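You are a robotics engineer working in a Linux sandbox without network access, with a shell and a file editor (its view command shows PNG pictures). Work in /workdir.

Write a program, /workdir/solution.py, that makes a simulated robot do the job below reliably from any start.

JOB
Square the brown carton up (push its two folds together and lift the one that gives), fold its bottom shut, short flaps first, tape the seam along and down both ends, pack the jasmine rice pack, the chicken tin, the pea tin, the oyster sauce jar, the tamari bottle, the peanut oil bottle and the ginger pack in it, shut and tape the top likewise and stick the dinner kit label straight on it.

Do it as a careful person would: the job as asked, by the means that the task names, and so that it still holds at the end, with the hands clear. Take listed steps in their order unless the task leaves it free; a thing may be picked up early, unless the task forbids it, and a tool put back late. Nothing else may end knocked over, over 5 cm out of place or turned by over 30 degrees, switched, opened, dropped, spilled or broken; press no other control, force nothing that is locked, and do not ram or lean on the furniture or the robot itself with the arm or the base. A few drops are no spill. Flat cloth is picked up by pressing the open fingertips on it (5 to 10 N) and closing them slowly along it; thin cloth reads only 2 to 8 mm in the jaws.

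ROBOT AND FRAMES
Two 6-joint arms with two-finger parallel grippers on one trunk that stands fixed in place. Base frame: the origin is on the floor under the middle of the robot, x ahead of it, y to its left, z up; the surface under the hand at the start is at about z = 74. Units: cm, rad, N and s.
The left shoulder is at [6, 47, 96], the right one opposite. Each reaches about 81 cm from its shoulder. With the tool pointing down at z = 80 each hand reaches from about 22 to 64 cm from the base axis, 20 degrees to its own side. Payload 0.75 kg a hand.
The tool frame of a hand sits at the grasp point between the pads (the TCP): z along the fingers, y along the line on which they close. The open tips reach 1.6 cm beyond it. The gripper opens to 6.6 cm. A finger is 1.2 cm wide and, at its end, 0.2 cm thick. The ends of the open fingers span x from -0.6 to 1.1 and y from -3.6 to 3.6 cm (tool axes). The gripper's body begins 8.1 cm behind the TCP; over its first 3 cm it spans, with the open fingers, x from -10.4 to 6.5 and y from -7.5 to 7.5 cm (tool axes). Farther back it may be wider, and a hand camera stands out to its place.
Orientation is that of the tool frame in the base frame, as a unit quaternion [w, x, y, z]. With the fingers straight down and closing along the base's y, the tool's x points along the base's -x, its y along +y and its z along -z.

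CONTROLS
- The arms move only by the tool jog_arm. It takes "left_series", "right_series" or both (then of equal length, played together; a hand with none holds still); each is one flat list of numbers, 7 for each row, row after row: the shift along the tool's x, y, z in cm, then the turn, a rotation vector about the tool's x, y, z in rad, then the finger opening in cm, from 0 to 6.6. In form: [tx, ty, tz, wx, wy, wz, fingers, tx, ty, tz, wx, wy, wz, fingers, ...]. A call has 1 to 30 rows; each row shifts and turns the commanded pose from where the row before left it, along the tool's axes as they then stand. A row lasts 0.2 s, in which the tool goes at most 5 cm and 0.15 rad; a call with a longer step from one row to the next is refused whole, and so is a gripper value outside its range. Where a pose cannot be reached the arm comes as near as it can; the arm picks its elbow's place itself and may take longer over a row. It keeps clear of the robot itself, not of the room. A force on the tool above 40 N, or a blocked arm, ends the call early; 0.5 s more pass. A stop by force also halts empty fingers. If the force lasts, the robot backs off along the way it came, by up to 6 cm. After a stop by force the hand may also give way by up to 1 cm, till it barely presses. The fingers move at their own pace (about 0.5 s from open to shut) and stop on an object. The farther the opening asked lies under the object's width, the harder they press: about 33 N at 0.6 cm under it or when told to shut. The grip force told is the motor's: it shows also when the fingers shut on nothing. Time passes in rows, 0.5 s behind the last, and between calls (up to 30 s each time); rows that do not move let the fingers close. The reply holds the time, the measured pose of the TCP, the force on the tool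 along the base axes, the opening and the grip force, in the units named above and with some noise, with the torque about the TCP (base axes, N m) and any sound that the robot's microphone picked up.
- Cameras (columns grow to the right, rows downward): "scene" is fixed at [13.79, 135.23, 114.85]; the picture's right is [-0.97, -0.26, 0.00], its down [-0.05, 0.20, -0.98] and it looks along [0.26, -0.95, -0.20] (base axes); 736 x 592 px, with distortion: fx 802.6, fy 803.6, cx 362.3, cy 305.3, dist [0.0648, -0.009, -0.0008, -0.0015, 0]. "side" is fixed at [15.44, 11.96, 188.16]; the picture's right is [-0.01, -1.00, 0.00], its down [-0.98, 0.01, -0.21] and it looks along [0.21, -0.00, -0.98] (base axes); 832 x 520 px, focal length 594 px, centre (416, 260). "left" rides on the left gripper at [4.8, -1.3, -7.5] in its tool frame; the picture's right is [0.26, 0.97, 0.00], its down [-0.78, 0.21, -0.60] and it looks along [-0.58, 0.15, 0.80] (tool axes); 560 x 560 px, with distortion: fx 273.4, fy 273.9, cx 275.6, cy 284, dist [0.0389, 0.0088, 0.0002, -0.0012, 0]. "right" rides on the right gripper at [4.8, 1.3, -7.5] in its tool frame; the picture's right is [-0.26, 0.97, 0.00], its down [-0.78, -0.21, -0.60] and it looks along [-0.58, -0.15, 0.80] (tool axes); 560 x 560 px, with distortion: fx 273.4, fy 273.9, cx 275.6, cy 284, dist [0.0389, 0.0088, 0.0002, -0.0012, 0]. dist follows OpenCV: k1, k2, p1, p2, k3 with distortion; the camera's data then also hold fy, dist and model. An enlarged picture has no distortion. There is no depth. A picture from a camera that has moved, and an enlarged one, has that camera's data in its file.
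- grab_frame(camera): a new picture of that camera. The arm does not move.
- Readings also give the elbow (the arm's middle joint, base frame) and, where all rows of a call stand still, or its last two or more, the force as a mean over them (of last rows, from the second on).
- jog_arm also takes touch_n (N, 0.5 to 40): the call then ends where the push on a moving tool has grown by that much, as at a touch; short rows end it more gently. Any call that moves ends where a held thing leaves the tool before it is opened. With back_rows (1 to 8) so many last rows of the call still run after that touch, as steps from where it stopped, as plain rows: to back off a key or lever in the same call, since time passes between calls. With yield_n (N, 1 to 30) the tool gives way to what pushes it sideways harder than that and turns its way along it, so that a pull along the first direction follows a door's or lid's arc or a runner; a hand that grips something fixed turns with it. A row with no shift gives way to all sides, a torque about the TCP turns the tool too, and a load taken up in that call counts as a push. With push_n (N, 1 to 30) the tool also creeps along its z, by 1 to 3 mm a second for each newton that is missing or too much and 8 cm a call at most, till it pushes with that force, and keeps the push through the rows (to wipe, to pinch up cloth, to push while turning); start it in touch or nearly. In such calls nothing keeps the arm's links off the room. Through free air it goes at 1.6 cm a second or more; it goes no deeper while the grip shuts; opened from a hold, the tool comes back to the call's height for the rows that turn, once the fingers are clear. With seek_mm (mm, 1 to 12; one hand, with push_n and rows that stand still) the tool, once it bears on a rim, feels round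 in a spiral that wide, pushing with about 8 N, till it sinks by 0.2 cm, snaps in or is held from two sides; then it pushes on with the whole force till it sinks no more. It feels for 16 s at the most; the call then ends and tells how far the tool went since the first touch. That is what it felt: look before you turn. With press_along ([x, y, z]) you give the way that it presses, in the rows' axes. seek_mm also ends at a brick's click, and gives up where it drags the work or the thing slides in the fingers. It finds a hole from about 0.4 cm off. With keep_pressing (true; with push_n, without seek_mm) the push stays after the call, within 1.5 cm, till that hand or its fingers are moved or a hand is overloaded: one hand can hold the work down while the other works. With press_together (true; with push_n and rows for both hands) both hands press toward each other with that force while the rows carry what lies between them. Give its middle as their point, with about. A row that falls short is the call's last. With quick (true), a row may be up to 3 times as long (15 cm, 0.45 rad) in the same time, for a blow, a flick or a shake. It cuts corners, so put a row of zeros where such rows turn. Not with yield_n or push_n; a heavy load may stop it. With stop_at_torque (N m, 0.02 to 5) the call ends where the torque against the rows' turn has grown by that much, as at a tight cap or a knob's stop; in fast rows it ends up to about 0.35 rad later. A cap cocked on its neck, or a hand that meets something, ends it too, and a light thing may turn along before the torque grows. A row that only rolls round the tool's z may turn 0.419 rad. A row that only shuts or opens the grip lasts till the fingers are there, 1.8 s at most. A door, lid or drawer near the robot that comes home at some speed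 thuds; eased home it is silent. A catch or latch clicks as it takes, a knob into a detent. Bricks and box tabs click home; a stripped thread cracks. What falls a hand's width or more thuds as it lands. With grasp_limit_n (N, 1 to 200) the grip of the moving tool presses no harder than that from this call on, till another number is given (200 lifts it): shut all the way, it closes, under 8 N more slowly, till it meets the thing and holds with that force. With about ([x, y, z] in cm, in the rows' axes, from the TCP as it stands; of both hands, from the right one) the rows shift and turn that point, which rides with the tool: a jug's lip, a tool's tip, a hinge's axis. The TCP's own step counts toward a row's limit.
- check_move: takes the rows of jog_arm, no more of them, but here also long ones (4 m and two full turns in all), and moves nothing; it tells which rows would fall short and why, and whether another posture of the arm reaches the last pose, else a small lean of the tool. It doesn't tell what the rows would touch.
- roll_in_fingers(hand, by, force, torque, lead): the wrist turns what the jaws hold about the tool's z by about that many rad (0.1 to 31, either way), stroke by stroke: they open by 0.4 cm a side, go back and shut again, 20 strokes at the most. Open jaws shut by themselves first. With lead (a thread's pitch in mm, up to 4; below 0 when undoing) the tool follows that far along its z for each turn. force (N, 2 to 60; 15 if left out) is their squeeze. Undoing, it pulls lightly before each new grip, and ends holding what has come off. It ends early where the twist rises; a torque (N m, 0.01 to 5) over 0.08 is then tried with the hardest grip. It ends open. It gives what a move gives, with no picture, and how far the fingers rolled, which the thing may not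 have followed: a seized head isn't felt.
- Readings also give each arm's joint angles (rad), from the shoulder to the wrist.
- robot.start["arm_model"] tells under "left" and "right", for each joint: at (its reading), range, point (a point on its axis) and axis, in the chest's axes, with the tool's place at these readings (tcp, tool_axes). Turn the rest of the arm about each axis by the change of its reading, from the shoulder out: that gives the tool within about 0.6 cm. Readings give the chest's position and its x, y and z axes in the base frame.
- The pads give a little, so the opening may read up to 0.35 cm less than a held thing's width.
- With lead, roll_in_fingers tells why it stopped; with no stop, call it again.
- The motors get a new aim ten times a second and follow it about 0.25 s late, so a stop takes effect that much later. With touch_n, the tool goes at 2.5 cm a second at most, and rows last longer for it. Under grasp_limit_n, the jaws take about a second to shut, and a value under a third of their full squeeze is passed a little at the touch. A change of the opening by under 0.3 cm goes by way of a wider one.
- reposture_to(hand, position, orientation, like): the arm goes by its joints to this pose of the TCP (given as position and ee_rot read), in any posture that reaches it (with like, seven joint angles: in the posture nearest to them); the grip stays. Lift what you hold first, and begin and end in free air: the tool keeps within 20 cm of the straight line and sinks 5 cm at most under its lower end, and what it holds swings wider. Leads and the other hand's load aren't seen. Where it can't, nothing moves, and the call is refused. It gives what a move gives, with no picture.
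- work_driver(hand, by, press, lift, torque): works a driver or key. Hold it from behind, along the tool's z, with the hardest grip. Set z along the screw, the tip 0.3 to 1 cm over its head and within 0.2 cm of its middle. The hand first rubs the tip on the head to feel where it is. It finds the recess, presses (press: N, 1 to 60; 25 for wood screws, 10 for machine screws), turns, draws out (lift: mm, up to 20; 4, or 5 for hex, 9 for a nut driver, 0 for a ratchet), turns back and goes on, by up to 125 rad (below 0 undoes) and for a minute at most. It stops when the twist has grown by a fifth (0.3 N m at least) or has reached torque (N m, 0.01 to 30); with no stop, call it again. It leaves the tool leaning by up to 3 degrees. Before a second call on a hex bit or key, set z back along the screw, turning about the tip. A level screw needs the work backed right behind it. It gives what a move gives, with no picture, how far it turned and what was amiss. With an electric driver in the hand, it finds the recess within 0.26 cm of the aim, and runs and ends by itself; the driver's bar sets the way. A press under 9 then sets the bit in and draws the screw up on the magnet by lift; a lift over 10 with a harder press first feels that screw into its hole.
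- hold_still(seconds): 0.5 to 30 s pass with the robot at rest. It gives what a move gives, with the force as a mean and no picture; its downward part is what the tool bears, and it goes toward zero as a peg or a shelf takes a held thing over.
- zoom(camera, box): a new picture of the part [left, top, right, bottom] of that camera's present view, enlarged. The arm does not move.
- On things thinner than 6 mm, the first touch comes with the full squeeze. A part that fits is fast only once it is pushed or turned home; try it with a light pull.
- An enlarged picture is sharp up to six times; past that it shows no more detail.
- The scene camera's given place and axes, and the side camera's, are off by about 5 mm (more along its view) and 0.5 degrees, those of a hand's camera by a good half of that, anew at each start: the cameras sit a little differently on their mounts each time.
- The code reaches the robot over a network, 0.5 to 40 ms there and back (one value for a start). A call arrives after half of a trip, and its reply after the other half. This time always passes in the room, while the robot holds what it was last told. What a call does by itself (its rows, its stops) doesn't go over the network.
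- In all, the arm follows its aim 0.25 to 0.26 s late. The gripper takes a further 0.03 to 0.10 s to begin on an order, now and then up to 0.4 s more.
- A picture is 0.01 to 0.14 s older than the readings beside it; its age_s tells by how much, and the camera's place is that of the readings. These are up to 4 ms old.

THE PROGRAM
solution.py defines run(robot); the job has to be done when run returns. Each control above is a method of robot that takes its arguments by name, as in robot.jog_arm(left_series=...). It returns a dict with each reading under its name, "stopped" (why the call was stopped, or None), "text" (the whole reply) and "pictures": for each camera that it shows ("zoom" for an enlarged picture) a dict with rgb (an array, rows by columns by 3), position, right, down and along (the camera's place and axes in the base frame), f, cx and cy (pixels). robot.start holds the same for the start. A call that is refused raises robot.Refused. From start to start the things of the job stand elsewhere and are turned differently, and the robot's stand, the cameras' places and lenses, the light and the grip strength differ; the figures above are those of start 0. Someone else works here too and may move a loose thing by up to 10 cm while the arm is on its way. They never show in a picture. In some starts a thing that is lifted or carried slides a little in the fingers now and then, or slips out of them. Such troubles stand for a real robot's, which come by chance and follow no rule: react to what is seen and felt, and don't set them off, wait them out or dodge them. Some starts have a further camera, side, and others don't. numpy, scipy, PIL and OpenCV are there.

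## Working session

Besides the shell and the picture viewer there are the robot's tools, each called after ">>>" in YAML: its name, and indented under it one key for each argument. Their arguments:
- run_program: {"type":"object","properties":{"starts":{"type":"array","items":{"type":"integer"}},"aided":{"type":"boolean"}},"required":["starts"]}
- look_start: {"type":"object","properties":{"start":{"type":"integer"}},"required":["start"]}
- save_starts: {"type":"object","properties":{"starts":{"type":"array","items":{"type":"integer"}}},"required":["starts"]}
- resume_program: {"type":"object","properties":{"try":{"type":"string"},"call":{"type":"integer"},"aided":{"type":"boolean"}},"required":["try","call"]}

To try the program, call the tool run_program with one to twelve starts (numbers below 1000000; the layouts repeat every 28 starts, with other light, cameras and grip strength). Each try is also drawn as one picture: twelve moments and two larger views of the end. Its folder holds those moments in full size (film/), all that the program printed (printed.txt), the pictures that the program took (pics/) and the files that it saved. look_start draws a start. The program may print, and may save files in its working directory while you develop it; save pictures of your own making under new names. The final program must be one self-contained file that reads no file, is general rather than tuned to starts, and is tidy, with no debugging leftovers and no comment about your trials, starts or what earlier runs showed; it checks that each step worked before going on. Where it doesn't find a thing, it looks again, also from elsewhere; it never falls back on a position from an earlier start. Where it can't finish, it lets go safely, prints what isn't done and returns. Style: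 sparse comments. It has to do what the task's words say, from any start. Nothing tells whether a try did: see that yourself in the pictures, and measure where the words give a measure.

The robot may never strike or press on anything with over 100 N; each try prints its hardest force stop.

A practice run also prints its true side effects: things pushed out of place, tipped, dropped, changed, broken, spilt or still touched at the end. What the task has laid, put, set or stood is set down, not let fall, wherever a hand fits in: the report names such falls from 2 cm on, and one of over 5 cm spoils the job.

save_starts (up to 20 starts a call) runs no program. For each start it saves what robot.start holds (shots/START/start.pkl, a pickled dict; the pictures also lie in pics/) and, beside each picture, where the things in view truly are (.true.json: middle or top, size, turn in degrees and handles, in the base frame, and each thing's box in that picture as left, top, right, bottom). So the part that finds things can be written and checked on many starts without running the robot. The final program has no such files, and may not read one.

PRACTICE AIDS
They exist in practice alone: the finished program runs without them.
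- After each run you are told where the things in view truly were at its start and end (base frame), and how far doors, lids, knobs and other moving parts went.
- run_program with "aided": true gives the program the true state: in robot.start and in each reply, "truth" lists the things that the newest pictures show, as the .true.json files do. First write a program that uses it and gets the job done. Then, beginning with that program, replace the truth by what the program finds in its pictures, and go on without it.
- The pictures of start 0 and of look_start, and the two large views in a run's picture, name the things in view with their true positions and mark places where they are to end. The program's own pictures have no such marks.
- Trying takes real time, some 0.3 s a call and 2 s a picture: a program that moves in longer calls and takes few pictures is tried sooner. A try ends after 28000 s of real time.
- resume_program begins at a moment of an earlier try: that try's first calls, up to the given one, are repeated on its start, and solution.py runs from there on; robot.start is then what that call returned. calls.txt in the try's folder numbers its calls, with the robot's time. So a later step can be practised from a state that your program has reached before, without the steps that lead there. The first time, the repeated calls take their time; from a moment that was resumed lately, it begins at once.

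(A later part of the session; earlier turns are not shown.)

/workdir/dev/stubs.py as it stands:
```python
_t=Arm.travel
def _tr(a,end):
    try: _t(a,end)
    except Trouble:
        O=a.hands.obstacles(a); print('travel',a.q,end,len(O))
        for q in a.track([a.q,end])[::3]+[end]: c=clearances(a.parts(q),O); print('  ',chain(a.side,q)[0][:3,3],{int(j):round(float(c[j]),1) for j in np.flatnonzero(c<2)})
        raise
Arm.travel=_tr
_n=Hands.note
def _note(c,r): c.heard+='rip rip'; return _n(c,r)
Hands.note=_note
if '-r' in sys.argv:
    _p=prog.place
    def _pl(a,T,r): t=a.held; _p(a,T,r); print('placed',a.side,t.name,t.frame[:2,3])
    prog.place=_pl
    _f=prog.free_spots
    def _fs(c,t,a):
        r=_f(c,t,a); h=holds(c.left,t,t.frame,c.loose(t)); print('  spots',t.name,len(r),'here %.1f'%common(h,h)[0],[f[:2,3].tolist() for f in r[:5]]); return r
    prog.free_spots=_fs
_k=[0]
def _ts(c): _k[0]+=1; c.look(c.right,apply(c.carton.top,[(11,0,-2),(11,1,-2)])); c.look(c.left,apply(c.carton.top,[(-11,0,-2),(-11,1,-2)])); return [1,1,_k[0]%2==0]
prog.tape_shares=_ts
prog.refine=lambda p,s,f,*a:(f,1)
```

```bash
cd /workdir; cat src/e_cell.py; cat dev/hook.py; cat dev/extra.py; cat build.py; cat tm.sh; cat rep.sh; cat dev/ts.py
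```

```text
# ---- Looking ----

# Likely sizes of the joints' offsets, of their give under weight and of the camera mount's errors.
ERROR_SPREAD = [1, 1, 1, 2, 2, 4] + [1e-3, 0.1, 0.2, 0.5, 0.5, 1e-3] + [0.3] * 6
OVERVIEW = (((40, 36, 120), (62, 34)), ((24, 38, 116), (34, 36)), ((30, 20, 118), (42, 14)), ((42, 22, 114), (64, 14)))
FOUND = 0.1


def gaze(arm, eye, target, camera):
    return pose(eye, aim(target - eye, camera) @ rot(0.25 * Y)) @ pose(-MOUNT[arm.side][:3, 3])


def step_at(profile):
    """The index at which a profile rises from low to high."""
    return np.argmin(np.cumsum(profile - np.mean(np.quantile(profile, (0.03, 0.8)))))


class Cell(Hands):
    """The robot with what it knows of the table."""

    def __init__(self, robot):
        super().__init__(robot)
        *self.groceries, self.gun, self.feeder = self.things = [Thing(name) for name in SHAPES]
        self.carton, self.unseen = None, [UNSEEN]
        self.front, self.edge = 18, 66
        self.bed = self.bottom_site = self.top_site = self.gun_rest = None

    def loose(self, *without):
        return [part for thing in self.things + [self.carton] if thing and thing not in without for part in thing.parts()]

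    def obstacles(self, arm):
        return super().obstacles(arm) + OUTSKIRTS + self.unseen + self.loose(arm.held)

    def picture(self, arm):
        self.wait(0.5)
        other = self.other(arm)
        data = self.robot.grab_frame(camera=arm.side)['pictures'][arm.side]
        return Picture(data, arm, arm_parts(other.side, other.q, other.gap))

    def viewpoints(self, arm, target, distances):
        for azimuth, tilt, roll, distance in itertools.product(range(0, 360, 30), (8, 25, 40, 55), range(10, 360, 45), distances):
            T = gaze(arm, target - distance * lean(tilt, heading(azimuth)), target, heading(roll))
            for q in postures(arm.side, T)[:1]:
                if ease(q) > 0.2 and q[4] > 0.35 and abs(q[3]) < 1.4 and abs(q[5]) < 2.2 and abs(q[0]) < 1.4:
                    yield q

    def look(self, arm, points, distances=(28, 36, 44), unlike=(), screen=(), facing=Z):
        """Takes a picture from where the points are well seen past a screen, and from a new side."""
        def merit(q):
            place = chain(arm.side, q)[0] @ MOUNT[arm.side]
            eye, (x, y, z) = place[:3, 3], apply(inv(place), points).T
            seen = (np.abs(x) < 0.9 * z) & (np.abs(y + 0.4 * z) < 0.5 * z) & (cast(hiding, eye, unit(points - eye))[1] > norm(points - eye))
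            novelty = min([0.6] + [norm(unit(eye - target) - unit(p.place[:3, 3] - target)) for p in unlike])
            return seen.mean() + novelty + min(0.6, unit(eye - target) @ facing) - 0.04 * np.abs(q - arm.q).sum() - 0.004 * norm(eye - target)

        target, obstacles = points.mean(0), self.obstacles(arm)
        hiding = self.other(arm).parts(self.other(arm).q) + list(screen)
        arm.grip = arm.grip if arm.held else OPEN
        for q in sorted(self.viewpoints(arm, target, distances), key=merit, reverse=True):
            if clearance(arm.parts(q), obstacles) > 3:
                arm.travel(q)
                return self.picture(arm)
        raise Trouble(f'the {arm.side} hand gets no view of {target.round()}')

    def overview(self, arm):
        pictures = []
        for eye, (x, y) in OVERVIEW:
            eye = vec(*eye) * (1, arm.sign, 1)
            arm.travel(arm.solve(gaze(arm, eye, vec(x, y * arm.sign, TABLE), SHOULDER[arm.side] - eye)))
            pictures.append(self.picture(arm))
        arm.park()
        return pictures

    def tour(self, arm, target):
        """Pictures of a place from postures that differ as much as they can."""
        obstacles = self.obstacles(arm)
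        options = np.array([q for q in self.viewpoints(arm, target, (36, 46)) if clearance(arm.parts(q), obstacles) > 3])
        require(len(options), f'the {arm.side} hand gets no view of the carton')
        chosen, pictures = [arm.q], []
        for _ in range(7):
            chosen.append(options[np.min([norm((options - q) * (2, 1.5, 1.5, 1, 1, 0.7)) for q in chosen], 0).argmax()])
        for q in sorted(chosen[1:], key=lambda q: q[5]):
            arm.travel(q)
            pictures.append(self.picture(arm))
        arm.park()
        return pictures

    def calibrate(self):
        """Finds the flat carton, and the arms' errors from the way it looks from many postures."""
        def errors(arm, values):
            return values[:18] if arm is self.left else values[18:36]

        pictures = self.overview(self.left) + self.overview(self.right)
        bed, _ = search(pictures, lambda T: [Part(T, (-13.5, -27, 0), (13.5, 11, 1), 'brown')], range(-55, 56, 10))
        for arm in self.arms:
            pictures += self.tour(arm, apply(bed, (0, -8, 0)))
        values, support, _ = fit(pictures, lambda v: Carton.lying(*v[36:]).parts(), [0] * 36 + [*bed[:2, 3], bearing(bed[:3, 0])],
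                                 2 * ERROR_SPREAD + [3, 3, 5], (16, 8, 4, 2, 1.2), lambda p, v: p.placed(errors(p.arm, v)))
        require(support > 0.6, 'the flat carton is not clearly seen')
        self.carton = Carton.lying(*values[36:])
        for arm in self.arms:
            arm.q = arm.q - arm.offset(arm.q) + arm.offset(arm.q, errors(arm, values))
            arm.errors = errors(arm, values)
        for picture in pictures:
            picture.place = picture.placed(picture.arm.errors)
        return pictures

    def find_edges(self, pictures):
        xs, ys = np.arange(17, 45, 0.5), np.arange(70, 15, -0.5)
        rows = np.array([[(x, y, TABLE) for y in range(-44, 30, 2)] for x in xs])
        columns = np.array([[(x, y, TABLE) for x in range(33, 70)] for y in ys])
        self.front, self.edge = (line[step_at(np.quantile(colour_map(pictures, grid, ['white'], 0), 0.7, 1))]
                                 for line, grid in ((xs, rows), (ys, columns)))

    def locate(self, thing, pictures):
        def allowed(points):
            return (points[:, 0] > self.front) & (points[:, 1] < self.edge + 1)

        frame, quality = search(pictures, thing.shape, thing.yaws, allowed)
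        for side in thing.sides if thing in self.groceries and thing.frame is not None else []:
            other, rating = search(pictures, lambda T: thing.shape(T @ side), thing.fallen_yaws, allowed)
            if 0.85 * rating > quality:
                frame, quality = other @ side, 0.85 * rating
        if quality > FOUND:
            thing.frame, thing.lost = frame, False
        return quality > FOUND

    def find(self, thing, arms, pictures=()):
        """Looks for a thing where it last was, then all over the table."""
        pictures = list(pictures)
        places = [vec(x, y, TABLE + 3) for y in (48, 25, 0, -25, -45) for x in (62, 38)][::1 if thing in self.groceries else -1]
        for place in ([] if thing.frame is None else 2 * [thing.frame[:3, 3] + 3 * Z]) + 2 * places:
            arm = min(arms, key=lambda arm: norm(SHOULDER[arm.side] - place))
            if norm(SHOULDER[arm.side] - place) < 85:
                around = place + [9 * heading(a) for a in range(0, 360, 60)]
                pictures.append(self.look(arm, around, unlike=pictures, screen=self.carton.parts()))
                if len(pictures) > 1 and self.locate(thing, pictures):
                    return
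        raise Trouble(f'the {thing.name} is not to be seen')

    def sight(self, thing, arm):
        """Checks a thing's place from where the hand is; returns how far off it was."""
        before = thing.frame
        frame, support = refine([self.picture(arm)], thing.shape, before, (12, 5, 2))
        if support < 0.27:
            self.find(thing, [arm])
            return np.inf
        thing.frame = frame
        return np.dot(apart(before, frame), (1, 0 if thing.round and not thing.fallen else 5))

    def measure(self, arm, corner=2, flaps=6):
        """Measures the carton anew, given how far its corners and upper flaps may have turned."""
        def changed(v):
            if abs(carton.frame[2, 2]) < 0.5:
                return Carton.lying(*carton.bed[:2, 3] + v[:2], carton.yaw - 90 + v[2], carton.corner + v[3])
            return Carton(shift(*v[:2], 0) @ carton.frame @ turn(Z, v[2]), carton.corner + v[3], carton.upper + v[4:], carton.lower)

        carton, pictures, guess = self.carton, [], np.zeros(8)
        for _ in range(3):
            points = np.array([part.frame[:3, 3] for part in changed(guess).parts()])
            pictures.append(self.look(arm, points.mean(0) + 1.4 * (points - points.mean(0)), (34, 42, 50), pictures))
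            if len(pictures) > 1:
                shifts = [vec(x, y, a, *guess[3:]) for x in range(-12, 13, 2) for y in range(-12, 13, 2) for a in range(-30, 31, 10)]
                parts = [part.moved(inv(carton.frame)) for part in carton.parts()]
                guess = shifts[likeness(pictures, parts, [changed(v).frame for v in shifts], 300).argmax()]
            fits = [fit(pictures, lambda v: changed(v).parts(), guess - flatter * np.eye(8)[3], [2, 2, 6, corner] + 4 * [flaps], (14, 7, 3, 1.5))
                    for flatter in np.arange(0, 3.6 * corner, 14)]
            values, support, _ = max(fits, key=lambda result: result[1])
            if support > 0.5:
                carton.become(changed(values))
                return
        raise Trouble('the carton does not look as it should')


def survey(cell):
    for arm in cell.arms:
        arm.park()
    pictures = cell.calibrate()
    cell.find_edges(pictures)
    for thing in cell.things:
        if not cell.locate(thing, pictures):
            cell.find(thing, cell.arms, pictures)
    cell.unseen = []
    choose_sites(cell)


# ======== development harness ========
import pickle, os, sys, time, traceback
np.set_printoptions(precision=1, suppress=True, linewidth=250)
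_LOG = open('log.txt', 'w'); _CALLS = open('moves.txt', 'w')
def log(*a): print(*a, file=_LOG, flush=True); print(*a, file=_CALLS, flush=True)
def fmt(v): return '(' + ','.join('%.1f' % x for x in v) + ')'
class _Robot:
    def __init__(s, robot): s.r = robot; s.start = robot.start; s.Refused = robot.Refused; s.n = 0; s.truth = {}; s.now = {}; s.last = robot.start; s.see(robot.start)
    def see(s, r): s.now = {t['name']: t for t in r.get('truth') or []}; s.truth.update(s.now)
    def __getattr__(s, name):
        def call(**k):
            s.n += 1; r = getattr(s.r, name)(**k); s.see(r)
            if name in ('jog_arm', 'hold_still'): s.last = r
            if r['stopped']: log('   !!', s.n, r['stopped'])
            extra = {a: b for a, b in r.items() if a not in ('stopped', 'text', 'time', 'chest position', 'chest axes', 'pictures', 'truth', 'taken', 'stops so far') and 'stopped' not in a and not a.startswith(('left_', 'right_'))}
            extra = {a: b for a, b in extra.items() if 'joints allow' not in a}
            if extra and name != 'zoom': (log if set(extra) - {'heard'} or 'thud' in str(extra) else lambda *a: print(*a, file=_CALLS))('   --', s.n, extra)
            return r
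        return call
def _where(): return ' '.join(f'{f.name}:{f.lineno}' for f in traceback.extract_stack()[:-2] if f.filename == __file__ and f.lineno > _FIRST and f.lineno < _LAST and f.name not in ('run', '<lambda>', 'attempt'))
def _state():
    o = []
    for n, t in R.now.items():
        if 'now' in t and 'carton' in n: o.append('S=%.0f' % (180 - t['now'] if 'back' in n else t['now']) if 'wall' in n else ''.join(w[0] for w in n.split()[2:4]) + '=%.0f' % t['now'] if abs(t['now']) > 1.5 else '')
    t = R.now.get('brown carton')
    return ' '.join(sorted(set(o))) + (f" C{fmt(t['centre'])} y{t['yaw']:g} t{t['tilt']:g}" if t else '')
def _wrap(owner, name):
    def deco(f):
        old = getattr(owner, name) if owner else globals()[name]
        new = lambda *a, **k: f(old, *a, **k)
        setattr(owner, name, new) if owner else globals().__setitem__(name, new)
    return deco
@_wrap(Hands, 'play')
def _(old, c, tracks, *a, **k):
    try: return old(c, tracks, *a, **k)
    finally:
        print(R.n, R.last['time'], _where(), *[f"| {a.side[0]} {fmt(a.at[:3,3])} e{fmt(a.lag)} F{np.round(R.last[a.side+'_contact_force']).astype(int).tolist()} g{a.gap}{_feel(a)}" for a in tracks], _state(), file=_CALLS, flush=True)
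        for a, t in tracks.items():
            if np.abs(t[-1] - a.reading).max() > 1.5 and not R.last['stopped']: log('   branch', R.n, t[-1], a.reading)
class _P(pickle.Pickler):
    def persistent_id(s, o): return o.__name__ if isinstance(o, type) and globals().get(o.__name__) is o else 'R' if o is R else None
class _U(pickle.Unpickler):
    def persistent_load(s, n): return globals()[n]
def _dump(name, o): _P(open(name + '.pk', 'wb')).dump(o)
def _pstate(p): return {**vars(p), 'rgb': cv2.imencode('.jpg', p.rgb[..., ::-1], [1, 97])[1], 'clear': cv2.imencode('.png', p.clear)[1]}
def _pset(p, d): vars(p).update(d, rgb=np.ascontiguousarray(cv2.imdecode(d['rgb'], 1)[..., ::-1]), clear=cv2.imdecode(d['clear'], 0))
Picture.__getstate__, Picture.__setstate__ = _pstate, _pset
_SEEN = []; _FITS = []; _ALL = []
@_wrap(Cell, 'picture')
def _(old, c, *a, **k):
    p = old(c, *a, **k); p.n = R.n; p.truth = dict(R.now); p.where = _where(); _SEEN[:] = [p]; _dump(f'p{R.n:04d}', p); return p
@_wrap(None, 'fit')
def _(old, *a, **k):
    r = old(*a, **k); _FITS[:] = [r]; _ALL.append(r); return r
_Q = [0]
@_wrap(None, 'refine')
def _(old, *a, **k):
    r = old(*a, **k); _Q[0] = r[1]; return r
def _draw(name, parts):
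    p = _SEEN[0]; im = p.rgb[..., ::-1].copy()
    for u in Outline(p, parts, 2).pixels: cv2.circle(im, tuple(np.rint(u).astype(int).tolist()), 1, (0, 255, 0), -1)
    cv2.putText(im, f'{START} {R.n} {name}', (5, 25), 0, .8, (0, 255, 255), 2); cv2.imwrite(f'v_{R.n:04d}_{name}.jpg', im)
def _off(th):
    n = {'tape gun': 'red tape gun', 'label feeder': 'dinner kit label'}.get(th.name, th.name); t = R.truth.get(n)
    if not t or th.frame is None: return f'{th.name[:4]} ?'
    c = th.frame @ shift(0, 0, 0 if 'label' in n else 2.9 if 'gun' in n else th.height / 2)
    return f"{th.name[:4]}{fmt(c[:2,3]-t['centre'][:2])}" + ('' if th.round else '%.0f' % wrap(bearing(th.frame[:3, 0]) - t['yaw'] - 90 * ('label' in n), 180)) + (f" TILT{t['tilt']}" if t['tilt'] > 3 else '')
def _coff(c):
    t = R.now.get('brown carton')
    return f"at{fmt(c.carton.frame[:2,3])} y{c.carton.yaw:.0f} S{c.carton.corner:.0f} {c.carton.upper.round().astype(int).tolist()} " + (f"err{fmt(c.carton.wall(LEFT)[:3,3]-t['centre'])}{wrap(c.carton.yaw-t['yaw'],180):.0f}" if t else '')
@_wrap(Cell, 'measure')
def _(old, c, *a, **k):
    try: return old(c, *a, **k)
    finally: log('  measure', R.n, 'sup %.2f/%d' % _FITS[0][1:] if _FITS else '', _coff(c), '|', _state().split(' C(')[0]); _SEEN and _draw('carton', c.carton.parts())
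@_wrap(Cell, 'sight')
def _(old, c, th, *a, **k):
    r = old(c, th, *a, **k); (log if r > 1 else lambda *a: print(*a, file=_CALLS))('  sight', R.n, 'q%.2f moved %.1f' % (_Q[0], r), _off(th)); _draw(th.name[:4].strip(), th.parts()); return r
@_wrap(Cell, 'calibrate')
def _(old, c):
    try: return old(c)
    finally: log('  calibrate sup %.2f' % _FITS[0][1], fmt(c.left.errors[:6]), fmt(c.right.errors[:6]), c.carton and _coff(c))
@_wrap(None, 'gauge_gun')
def _(old, c, *a, **k):
    try: return old(c, *a, **k)
    finally:
        _draw('gun', tape_shape(c.right.at @ c.right.hold) + c.carton.parts()); H = c.right.hold @ GUN_GRASP; log('  gun', R.n, fmt(H[:3, 3]), fmt(np.degrees(rotvec(H[:3, :3]))), 'sup %.2f' % max(f[1] for f in _ALL[-5:]), _feel(c.right))
@_wrap(None, 'place')
def _(old, *a, **k):
    th = next(x for x in a if isinstance(x, Arm)).held; r = old(*a, **k); log('  placed', R.n, fmt(th.frame[:2, 3]), _off(th)); return r
@_wrap(None, 'let_go')
def _(old, c, *a, **k):
    e = sys.exc_info()[1]; e and log('  RETRY', R.n, str(e)[:90], [(x.name, x.lineno) for x in traceback.extract_tb(e.__traceback__) if _FIRST < x.lineno < _LAST][1:]); e and snap('retry', (42, 10, 85), 35); return old(c, *a, **k)
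@_wrap(None, 'tape_shares')
def _(old, c, *a, **k):
    r = old(c, *a, **k); log('  tape', R.n, np.round(r, 2).tolist()); return r
@_wrap(None, 'label')
def _(old, c, *a, **k):
    try: return old(c, *a, **k)
    finally: t = R.truth.get('dinner kit label'); log('  label', [(fmt(f[0]), round(f[1], 2)) for f in _ALL[-3:]], t and (fmt(apply(inv(c.carton.top), t['centre'])), t['yaw'], t['tilt']), c.carton.yaw, _state())
def _roller(a):
    t, b = R.now.get('red tape gun'), R.now.get('brown carton'); G = a.at @ a.hold; c = a.hands.carton
    if not t or not b: return ''
    u, v = unit(apply(G, (0, 0, 2.9)) - apply(G, (-9.35, -1.7, 2.9))), unit(np.array(t['centre']) - t['handles'][0]); Q = rot(np.cross(u, v)) @ G[:3, :3]
    yaw = c.yaw + wrap(b['yaw'] - c.yaw, 180); side = np.sign(apply(inv(c.frame), b['centre'])[1]); T = spot(*b['centre'], yaw) @ shift(-8 * side * cos(c.corner), -8.16 * side, 5.6)
    return 'T' + fmt(apply(inv(T), t['centre'] + Q @ (14.1, -5, 0))) + 't%d' % t['tilt']
def _feel(a):
    c = a.hands
    return (' R' + fmt(apply(inv(c.carton.top), (a.at @ a.hold @ ROLLER)[:3, 3])) + _roller(a) if a.held is c.gun else '') + _feel2(a)
def _feel2(a):
    if not a.push.any(): return ''
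    J = jacobian(a.side, a.reading); n = unit(a.push); j = (J.T @ np.r_[n, np.cross(a.at[:3, :3] @ a.point, n)] / 100 * GIVE / DRAG)
    d = (a.q - a.offset(a.q) - a.reading + a.trim + 0 * DRAG * a.drag) / DRAG
    return ' P%.0f%+.1f' % (norm(a.push), j @ d / (j @ j))
def snap(name, at=None, size=22, cam='scene'):
    p = R.r.start['pictures'].get(cam) or _CAMS[cam]; d = np.array(at) - p['position']; z = d @ p['along']; u = p['cx'] + p['f'] * (d @ p['right']) / z; v = p['cy'] + p['f'] * (d @ p['down']) / z; s = p['f'] * size / z; H, W = p['rgb'].shape[:2]
    im = R.zoom(camera=cam, box=[max(0, u - s), max(0, v - s * H / W), min(W, u + s), min(H, v + s * H / W)])['pictures']['zoom']['rgb'][..., ::-1].copy()
    cv2.putText(im, f'{START} {R.n} {name}', (5, 25), 0, .8, (0, 255, 255), 2); cv2.imwrite(f'v_{R.n:04d}_{name}.jpg', im)
START = int(os.getcwd().split('start')[-1]) if 'start' in os.getcwd() else -1
def run(robot):
    global R, _CAMS
    R = _Robot(robot); first = 0; t0 = time.time(); _CAMS = robot.start.get('pictures')
    if robot.start['time'] > 0: first, R.n, R.truth, _CAMS, cell = _U(open(f'/workdir/runs/{RESUME[START]}.pk', 'rb')).load()
    else: cell = Cell(R)
    for o, fresh in zip([cell, *cell.arms], (lambda c: [c, *c.arms])(Cell(R))): vars(o).update({k: v for k, v in vars(fresh).items() if k not in vars(o)})
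    for k, (name, step) in list(enumerate(steps(cell)))[first:STOP]:
        try: attempt(cell, step)
        except Exception as e:
            log('FAIL', k, name, repr(e), [(x.name, x.lineno) for x in traceback.extract_tb(e.__traceback__) if x.lineno < _LAST][-5:]); snap('fail', (42, 0, 85), 35); return
        cell.wait(.5); _dump(f'm{k+1}', (k + 1, R.n, R.truth, _CAMS, cell)); log(f'# m{k+1} call {R.n} t {R.last["time"]:.0f} real {time.time()-t0:.0f} {name}')
        if k == 0:
            log('  front', cell.front, 'edge', cell.edge, *map(_off, cell.things))
            pickle.dump({'edge': cell.edge, 'front': cell.front, **{t.name: t.frame for t in cell.things}}, open(f'/workdir/data/lay{START%28}.pkl', 'wb'))
    log('DONE')
@_wrap(None, 'peel_label')
def _(old, c, *a, **k):
    r = old(c, *a, **k); c.picture(c.right); snap('peeled', c.right.at[:3, 3] - 8 * Z, 20); return r
"""python3 build.py [final | STOP [try/mark ...]]"""
import glob,sys
def source(): return '\n\n'.join(open(f).read().rstrip('\n')+'\n' for f in sorted(glob.glob('/workdir/src/?_*.py')))
if __name__=='__main__':
    s=source(); open('/workdir/dev/prog.py','w').write(s); a=sys.argv[1:] or ['99']
    if a[0]!='final':
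        first=s[:s.index('# ---- Looking')].count('\n'); R={int(m.split('start')[1].split('/')[0]):m for m in a[1:]}
        s+=f'\n_FIRST, _LAST, STOP, RESUME = {first}, {s.count(chr(10))+1}, {a[0]}, {R}\n'+open('/workdir/dev/hook.py').read()+open('/workdir/dev/extra.py').read()
    compile(s,'s','exec'); open('/workdir/solution.py','w').write(s)
#!/bin/bash
grep -E 'R\(.*T\(|rip|snap|  tape ' runs/$1/moves.txt | sed -E "s/^([0-9]+) .*F(\[[^]]*\]) g([0-9.]*) R/\1 R/; s/ +S=.*C\(/ C(/; s/ t90$//; s/,(87|79)\.[0-9]\) y/) /; s/.*-- [0-9]+ \{'heard': (.*)\}/  \1/; s/ +gun [0-9]+ .*sup/ gauge/" | awk '{ if ($0 ~ /^  /) printf "%s", $0; else printf "\n%s", $0 }' | sed -E 's/ \([^)]*\)//g; s/["'"'"']//g'
#!/bin/bash
# rep.sh NNN [pattern]
for d in $(ls -d /workdir/runs/$1_* | sort -t t -k3 -n); do echo "== ${d##*/} $(grep '^# m' $d/log.txt | tail -1)"; grep -E "${2:-RETRY|FAIL|DONE|  tape |moved|branch|thud}" $d/log.txt | sed 's/; the commanded pose.*one//; s/ (the readings are from after the stop)//' | cut -c1-230; done
"""ts.py RUNGLOB : tape strokes, one line per pass"""
import re,sys,glob
for pat in sys.argv[1:]:
  for d in sorted(glob.glob(f'/workdir/runs/{pat}*')):
    heard={}; out=''
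    for l in open(d+'/moves.txt'):
        m=re.match(r"\s+-- (\d+) .*'heard': (.*)",l)
        if m: heard[m[1]]=''.join({'rip':'*','snap':'S'}[w] for w in re.findall(r'\b(rip|snap)\b',m[2]))
        if l.startswith('  gun') and not out.endswith('G '): out+='\n'+d[-11:].replace('start','').strip('s/')+' '+l.split()[1]+' G '
        if l.startswith('  tape'): out+=' =>'+l.strip()[4:].replace(' ','')[-22:]
        m=re.match(r"(\d+) .* g([\d.]+) R\((.*?)\)T\((.*?)\)t(\d+)( P\d+)?",l)
        if m and (m[6] or heard.get(m[1])): out+=f"{m[4]}t{int(m[5])-90}{heard.get(m[1],'')} "
    print(out.strip()) if out else 0
```

```bash
cd /workdir; python3 dev/ts.py 073; cat dev/dry2.py; sed -n 1,215p src/b_shapes.py | grep -n -E "FURNITURE|OUTSKIRTS|UNSEEN|def |class "
```

```text
073_12 261 G 12.6,1.4,-6.8t2 12.5,1.6,-4.1t3 12.4,1.4,-1.4t3 12.2,1.6,-8.7t4 12.1,1.6,-6.8t3 12.1,2.3,-0.6t5 12.0,1.7,-8.0t5 12.1,2.4,-1.8t6 11.5,2.4,1.2t6 17.1,1.1,-5.2t2 12.2,0.9,-6.3t1 12.1,0.4,-6.1t3
073_17 238 G 12.6,0.6,-5.0t3* 12.7,0.4,-3.6t2* 12.6,0.5,-0.9t2* 6.8,0.6,1.3t1* 1.8,0.5,1.3t0* -4.8,0.3,1.2t0** -9.6,-0.0,1.3t0** -12.9,-0.3,-0.6t0S -12.6,1.4,-0.4t5 -12.5,0.7,-2.4t5* -12.4,0.4,-3.8t6* -12.5,0.4,-6.0t6 -19.9,1.6,4.3t6S  =>283[1.0,1.0,0.67]
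073_18 252 G 12.6,0.1,-4.6t3* 12.5,0.0,-5.5t4 12.6,0.7,-3.7t3* 12.5,0.5,-2.4t2
073_19 551 G 12.6,0.4,-4.6t4* 12.5,0.1,-3.0t3* 12.6,0.6,-0.6t3* 10.3,1.9,1.4t7 5.5,1.1,1.3t4 -0.7,0.8,1.3t4S
073_22 264 G 12.5,-0.2,-5.2t3* 12.5,-0.3,-3.0t2* 12.5,0.0,-0.6t2* 9.2,-0.4,1.3t-1* 5.3,-0.8,1.3t-2* -0.7,-1.0,1.3t-2** -4.9,-1.2,1.4t-2* -7.0,-1.1,1.4t-2* -9.4,-0.9,1.4t-2** -12.5,-1.1,-1.9t0* -12.7,-1.1,-3.7t1 -12.6,-1.2,-5.3t1* -19.1,2.5,4.3t5S  =>308[1.0,1.0,1.0]
073_22 500 G 12.7,-0.8,-5.7t1* 12.7,-0.7,-7.2t2S* 12.8,-1.0,-6.0t1 12.6,-0.9,-3.0t1S* 12.7,-0.3,-6.6t2S* 12.7,-0.9,-8.1t2 12.7,-1.0,-6.6t2 12.6,-1.1,-3.9t2 12.8,-0.9,-7.5t1* 12.5,-1.6,-8.5t1 12.7,-1.0,-6.7t-1 12.7,-1.2,-4.2t-1 14.8,-0.9,-6.2t-3 12.5,-1.9,-7.6t-4 12.5,-1.9,-7.9t-4
073_23 279 G 12.6,0.2,-4.2t3* 12.5,-0.1,-2.3t2* 10.3,0.7,1.6t2* 10.6,0.3,1.4t0* 6.2,-0.3,1.4t-1* -0.1,-0.2,1.4t-1** -4.3,-0.3,1.3t-1** -7.5,-0.4,1.4t-1* -9.8,0.1,1.4t-1* -13.2,0.7,-0.3t-1* -12.8,-0.8,0.6t2 -12.9,-0.3,0.4t4 -19.9,3.9,5.0t-5S  =>324[1.0,1.0,0.33]
073_23 344 G 12.5,0.1,-4.8t2* 12.6,0.4,-2.5t1* 5.5,0.1,4.1t1* 8.9,-0.4,1.4t-1 4.0,-0.8,1.3t-1** -2.2,-0.4,1.3t-1** -6.7,-0.6,1.3t-1* -11.3,-0.6,1.3t-1* -12.7,-0.9,-0.5t-2* -12.6,-0.4,-2.1t0* -12.6,-0.6,-3.7t1* -12.7,-0.8,-5.6t1 -19.7,0.0,4.4t0S  =>388[1.0,1.0,1.0]
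073_23 581 G  =>627[1.0,1.0,1.0]
073_26 236 G 12.6,0.2,-4.6t2* 12.6,0.5,-2.9t1* 12.6,0.5,-0.4t1* 13.9,0.8,-2.8t1S 12.6,0.5,-3.8t0* 12.7,0.3,-1.7t-4
"""kinematic dry run of the whole job with perception stubbed: python3 dev/dry2.py [-v] starts"""
from vt import *
import prog,layouts,traceback
from mock import Mock
V='-v' in sys.argv; N=next((int(a[2:]) for a in sys.argv if a[:2]=='-n'),99); tiles=[]

def plot(c,k,F0):
    z=3.4; im=np.full((230,400,3),255,np.uint8); px=lambda p:np.int32(np.stack([210-z*np.array(p)[...,1],230-z*(np.array(p)[...,0]-14)],-1))
    def poly(p): return cv2.convexHull(px(apply(p.frame,p.half*([(cos(a),sin(a),s) for a in range(0,360,30) for s in(-1,1)] if p.curved else list(itertools.product((-1,1),repeat=3))))))
    for p in F0[1]:
        if clearance([p],[block((0,-99,70),(99,99,83))])<0: cv2.fillConvexPoly(im,poly(p),(235,225,210))
    cv2.polylines(im,[px([[c.front,-60],[c.front,c.edge],[90,c.edge]])],False,(0,0,0))
    for p in F0[2]: cv2.polylines(im,[poly(p)],True,(160,90,0))
    for i,(t,F) in enumerate(zip(c.things,F0[0])):
        for p in t.parts(): cv2.polylines(im,[poly(p)],True,(0,130,0))
        cv2.line(im,px(F[:2,3]),px(t.frame[:2,3]),(255,0,0)); cv2.putText(im,str(i),px(F[:2,3])+(-4,4),0,.4,(0,0,255))
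    cv2.putText(im,str(k),(370,20),0,.6,(0,0,0)); im[-1]=im[:,-1]=0; tiles.append(im); sheet(tiles,min(4,len(tiles)))

def fake_survey(c):
    T=layouts.load(c.robot.k); t=T['brown carton']; c.carton=Carton.lying(*t['centre'][:2],t['yaw']+90)
    for a in c.arms: a.park()
    for a in c.arms*('-s' in sys.argv): c.overview(a); c.tour(a,apply(c.carton.bed,(0,-8,0)))
    for th in c.groceries: th.frame=tpose(T,th.name) if th.name in T else spot(60,30,74,0)
    c.feeder.frame=tpose(T,'dinner kit label'); x,y=c.feeder.frame[:2,3]; c.gun.frame=spot(x-22,y-3,74,0); c.unseen=[]
    c.edge=max(y+84,max(th.frame[1,3] for th in c.groceries)+4); c.front=min(31.5,max(21.5,x-43))
    f=f'/workdir/data/lay{c.robot.k}.pkl'
    if os.path.exists(f):
        d=pickle.load(open(f,'rb')); c.edge,c.front=d['edge'],d['front']
        for th in c.things: th.frame=d[th.name]
prog.survey=fake_survey
class P:
    def __init__(s,a): s.place=a.at@MOUNT[a.side]; s.rgb=0; V and 'tape_gaps' in str(traceback.extract_stack()) and print('eye',apply(inv(a.hands.carton.top),s.place[:3,3]))
    hsv=project=lambda s,x:x
    pick=lambda s,i,x:x
def pic(c,a,*k): c.wait(.5); c.robot.pics+=1; return P(a)
Cell.picture=pic
Cell.sight=lambda c,t,a:(pic(c,a),0)[1]
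prog.fit=lambda P,b,g,*a:(vec(*g),1,100)
Arm.clasp=lambda a,w,n:a.fingers(w)
_r=Arm.reach
def reach(a,*way):
    r=a.entry(way)[0]
    if r<(.05 if V else 0):
        print('room %.2f'%r,traceback.extract_stack()[-2][1:3],a.side)
        for T in way*bool(r<=0): print('   %.1f'%stretch(a.side,T),postures(a.side,T)[:1])
    _r(a,*way)
Arm.reach=reach
exec(open('/workdir/dev/stubs.py').read())
for k in map(int,[a for a in sys.argv[1:] if a[0]!='-']):
    m=Mock(k); m.k=k; c=Cell(m); o=f'{k}:'; t0=time.time(); W={}
    def watch():
        L,R=(arm_parts(s,m.q[s],m.g[s]) for s in SIDES); loose=[p for t in c.things if all(t is not a.held and (t.frame is None or norm(t.frame[:2,3]-m.T[a.side][:2,3])>(5 if t in c.groceries else 12)) for a in c.arms) for p in t.parts()]
        for n,g in(('hh',clearance(L,R)),('plat',clearance(L+R,FURNITURE[:1])),('thing',clearance(L+R,loose))): W[n]=min(W.get(n,(9,0)),(g,[x.lineno for x in traceback.extract_stack()[1:3]]))
    if V: m.watch=watch
    for n,f in list(steps(c))[:N]:
        t=m.t; W.clear()
        if n=='make room': choose_sites(c); F0=[t.frame for t in c.things],workroom(c),c.carton.parts()
        try: f(c)
        except Trouble as e: o+=f' FAIL {n}: {e} '+str([(x.name,x.lineno) for x in traceback.extract_tb(e.__traceback__)[1:-1]]); break
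        o+=f' {m.t-t:.0f}'+''.join(f'[{n} {a} {b:.1f} {l}]' for a,(b,l) in W.items() if b<(0 if a=='thing' else .7))
    plot(c,k,F0); print(o,f'| {m.t:.0f}s {m.n} calls {m.pics} pics cpu {time.time()-t0:.0f}',flush=True)
3:class Part:
6:    def __init__(self, frame, low, high, colour=None, curved=False):
12:    def moved(self, T):
15:    def edges(self, eye, step):
17:        def along(axis):
30:    def depths(self, eye, rays):
43:def drum(frame, radius, bottom, top, colour):
47:def cast(parts, eye, rays):
53:def clearances(these, those):
75:def clearance(these, those):
79:def hand_parts(T, gap):
87:def arm_parts(side, q, gap):
93:def block(low, high):
97:FURNITURE = [block((-30, -70, 60), (18.7, 70, 84)), block((20, -120, 60), (120, 120, TABLE))]
98:FURNITURE += [drum(pose(SHOULDER[side]), 8, -14, 4, None) for side in SIDES]
99:OUTSKIRTS = [block((65, -120, TABLE), (120, 120, 110))] + [block((15, 58 * s, TABLE), (65, 120 * s, 88)) for s in (-1, 1)]
100:UNSEEN = block((20, -70, TABLE), (90, 70, 86))
106:class Carton:
109:    def __init__(self, frame, corner=90.0, upper=(0, 0, 0, 0), lower=0.0):
113:    def lying(x, y, yaw, corner=2.0):
117:    def become(self, other):
121:    def top(self):
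125:    def yaw(self):
129:    def bed(self):
133:    def wall(self, k):
139:    def flap(self, k, angle, end=1):
143:    def parts(self):
153:def pack_shape(length, width, height, colour):
157:def round_shape(*bands):
163:def gun_shape(T):
169:def tape_shape(T):
175:def label_shape(T):
179:def feeder_shape(T):
195:class Thing:
198:    def __init__(self, name):
208:    def fallen(self):
211:    def shape(self, frame):
214:    def parts(self):
```

```bash
cd /workdir; ./tm.sh 073_start12; echo; ./tm.sh 073_start17; echo; sed -n '/^def tape_shape/,/^SHAPES/p' src/b_shapes.py
```

```text
257 R(33.3,-37.1,-10.8)T(34.3,-37.1,-12.1)t86 C(44.0,-0.8) 164
258 R(33.6,-37.1,6.9)T(34.9,-37.5,5.6)t86 C(44.0,-0.8) 164
259 R(8.8,0.1,4.5)T(9.1,0.0,2.9)t91 C(44.0,-0.8) 164
 gauge 0.72  R(8.9,-0.5,3.1)T(9.0,0.2,2.9)t91
262 R(9.0,0.1,4.0)T(9.1,0.7,3.9)t92 C(44.0,-0.8) 164
 gauge 0.77  R(9.3,0.1,4.2)T(9.0,0.8,4.1)t92
265 R(14.1,-0.1,3.7)T(13.7,0.5,3.8)t94 C(44.0,-0.8) 164
266 R(12.9,-0.2,-5.6)T(12.6,0.4,-5.7)t93 C(44.0,-0.8) 164
267 R(9.1,-0.7,-3.3)T(12.7,0.7,-8.2)t93 C(44.0,-0.9) 164
268 R(8.1,-0.3,-1.0)T(12.6,1.4,-6.8)t92 P6+1.7 C(43.6,-1.1) 163
269 R(7.9,-0.2,1.9)T(12.5,1.6,-4.1)t93 P6+0.9 C(43.4,-1.1) 163
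270 R(7.8,-0.2,4.7)T(12.4,1.4,-1.4)t93 P6-0.3 C(43.2,-1.1) 163
271 R(12.7,-0.2,-6.6)T(13.5,1.8,-8.4)t93 C(43.5,-0.9) 163
272 R(7.2,-0.6,-1.9)T(12.2,1.6,-8.7)t94 P7+0.2 C(42.0,-0.7) 164
273 R(7.2,-0.7,-0.7)T(12.2,1.5,-7.6)t93 C(41.5,-0.6) 165
274 R(7.1,-0.4,-0.2)T(12.1,1.6,-6.8)t93 P7-0.9 C(41.2,-0.6) 165
275 R(7.3,-0.5,0.1)T(12.1,1.7,-6.3)t92 C(41.1,-0.6) 165
276 R(7.6,-0.2,1.3)T(12.2,2.0,-4.9)t93 C(40.9,-0.7) 165
277 R(6.9,-0.3,5.6)T(12.1,2.3,-0.6)t95 P7-1.5 C(40.7,-0.7) 165
278 R(12.4,-0.4,-7.0)T(15.3,1.6,-9.5)t94 C(40.9,-0.6) 165
279 R(6.3,-0.7,-1.8)T(12.0,1.7,-8.0)t95 P9-3.0 C(39.1,-0.4) 167
280 R(6.2,-0.6,-0.6)T(12.1,1.7,-6.7)t94 C(38.8,-0.3) 167
281 R(6.8,-0.2,-0.9)T(12.3,2.2,-6.4)t94 C(38.8,-0.3) 167
282 R(6.5,-0.3,3.3)T(12.1,2.4,-1.8)t96 P9-3.6 C(38.5,-0.4) 167
283 R(6.0,-0.3,6.4)T(11.5,2.4,1.2)t96 P9-6.8 C(38.5,-0.3) 167
284 R(10.2,0.2,0.7)T(14.8,2.3,-1.7)t95 C(38.7,-0.3) 167
285 R(12.3,-1.0,-2.6)T(17.1,1.1,-5.2)t92 P8-9.2 C(38.7,-0.3) 167
286 R(7.3,-1.2,-3.7)T(12.2,0.9,-6.3)t91 P8-9.7 C(38.7,-0.3) 167
287 R(2.6,-1.8,-3.4)T(12.1,0.4,-6.1)t93 P8-12.2 C(37.1,0.1) 172

234 R(30.9,-24.9,-10.3)T(32.2,-24.0,-11.2)t86 C(44.1,0.8) 155
235 R(30.9,-25.2,7.2)T(32.3,-24.4,6.2)t87 C(44.1,0.8) 155
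236 R(9.0,-0.3,4.6)T(9.1,0.1,3.1)t91 C(44.1,0.8) 155
 gauge 0.66  R(8.9,-0.6,3.2)T(9.0,0.1,3.2)t92
239 R(9.0,-0.0,4.2)T(8.9,0.8,4.1)t91 C(44.1,0.8) 155
 gauge 0.68  R(9.6,-0.1,4.2)T(8.9,0.7,4.2)t91
242 R(14.3,-0.2,3.5)T(13.9,0.5,3.8)t94 C(44.1,0.8) 155
243 R(12.9,-0.2,-4.6)T(12.7,0.6,-4.4)t94 C(44.1,0.8) 155  rip
244 R(10.5,-0.6,-0.1)T(12.6,0.6,-5.0)t93 P6+0.8 C(44.0,0.7) 155  rip
245 R(10.1,-0.6,2.1)T(12.7,0.4,-3.6)t92 P6-1.0 C(44.0,0.7) 155  rip
246 R(10.0,-0.6,4.7)T(12.6,0.5,-0.9)t92 P6-0.9 C(43.9,0.7) 155
247 R(10.2,0.2,2.4)T(9.8,2.1,1.5)t95 C(44.0,0.7) 155  rip
248 R(11.8,-0.5,0.1)T(6.8,0.6,1.3)t91 P8-0.3 C(44.0,0.7) 155  rip
249 R(7.2,-0.8,-0.1)T(1.8,0.5,1.3)t90 P8-2.1 C(44.0,0.7) 155  rip, rip
250 R(0.8,-0.8,0.3)T(-4.8,0.3,1.2)t90 P8-3.0 C(44.0,0.7) 155  rip, rip
252 R(-3.9,-0.8,0.6)T(-9.6,-0.0,1.3)t90 P8-3.9 C(44.1,0.9) 155  snap
256 R(-8.0,-1.3,-0.8)T(-12.9,-0.3,-0.6)t90 P8-5.5 C(44.1,0.9) 155
257 R(-9.7,-0.5,0.2)T(-12.6,1.4,-0.4)t95 P2-2.4 C(44.1,0.9) 155
258 R(-13.5,0.2,0.7)T(-15.3,2.1,0.3)t97 C(44.1,0.9) 155
259 R(-13.0,-0.1,-0.6)T(-12.9,1.6,-2.0)t95 C(44.1,0.9) 155  rip
260 R(-10.7,-0.3,3.3)T(-12.5,0.7,-2.4)t95 P6+1.9 C(44.1,0.9) 155  rip
261 R(-10.5,-0.4,2.4)T(-12.4,0.4,-3.8)t96 P6+1.3 C(44.1,0.9) 155
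262 R(-10.5,-0.4,0.3)T(-12.5,0.4,-6.0)t96 P6+1.4 C(44.1,0.9) 155  snap
263 R(-17.9,0.4,5.3)T(-19.9,1.6,4.3)t96 C(44.1,0.9) 155
264 R(32.5,-25.1,7.1)T(32.4,-29.7,6.3)t86 C(44.1,0.9) 155
265 R(32.8,-25.2,-10.1)T(32.7,-29.2,-11.0)t86 C(44.1,0.9) 155
266 R(31.6,-20.7,-15.5)T(32.7,-20.4,-16.4)t8 C(44.1,0.9) 155  tape 283 [1.0, 1.0, 0.67]
def tape_shape(T):
    """The tape on the gun, from the roll to the roller."""
    roller = T @ spot(14.1, -5, 0, -12)
    return [gun_shape(T)[0], drum(roller, 1.3, 0.5, 5.3, 'amber'), Part(roller, (-9, -1.3, 0.5), (0, 0, 5.3), 'amber')]


def label_shape(T):
    return [Part(T, (-5.7, -3.8, -0.02), (2.5, 3.8, 0.02), 'white'), Part(T, (2.5, -3.8, -0.02), (5.7, 3.8, 0.02), 'red')]


def feeder_shape(T):
    return label_shape(T @ shift(0, 0, 7.5)) + [Part(T, (-3.5, -5.8, 0), (8, 5.8, 7.2), 'black')]


SHAPES = {
```

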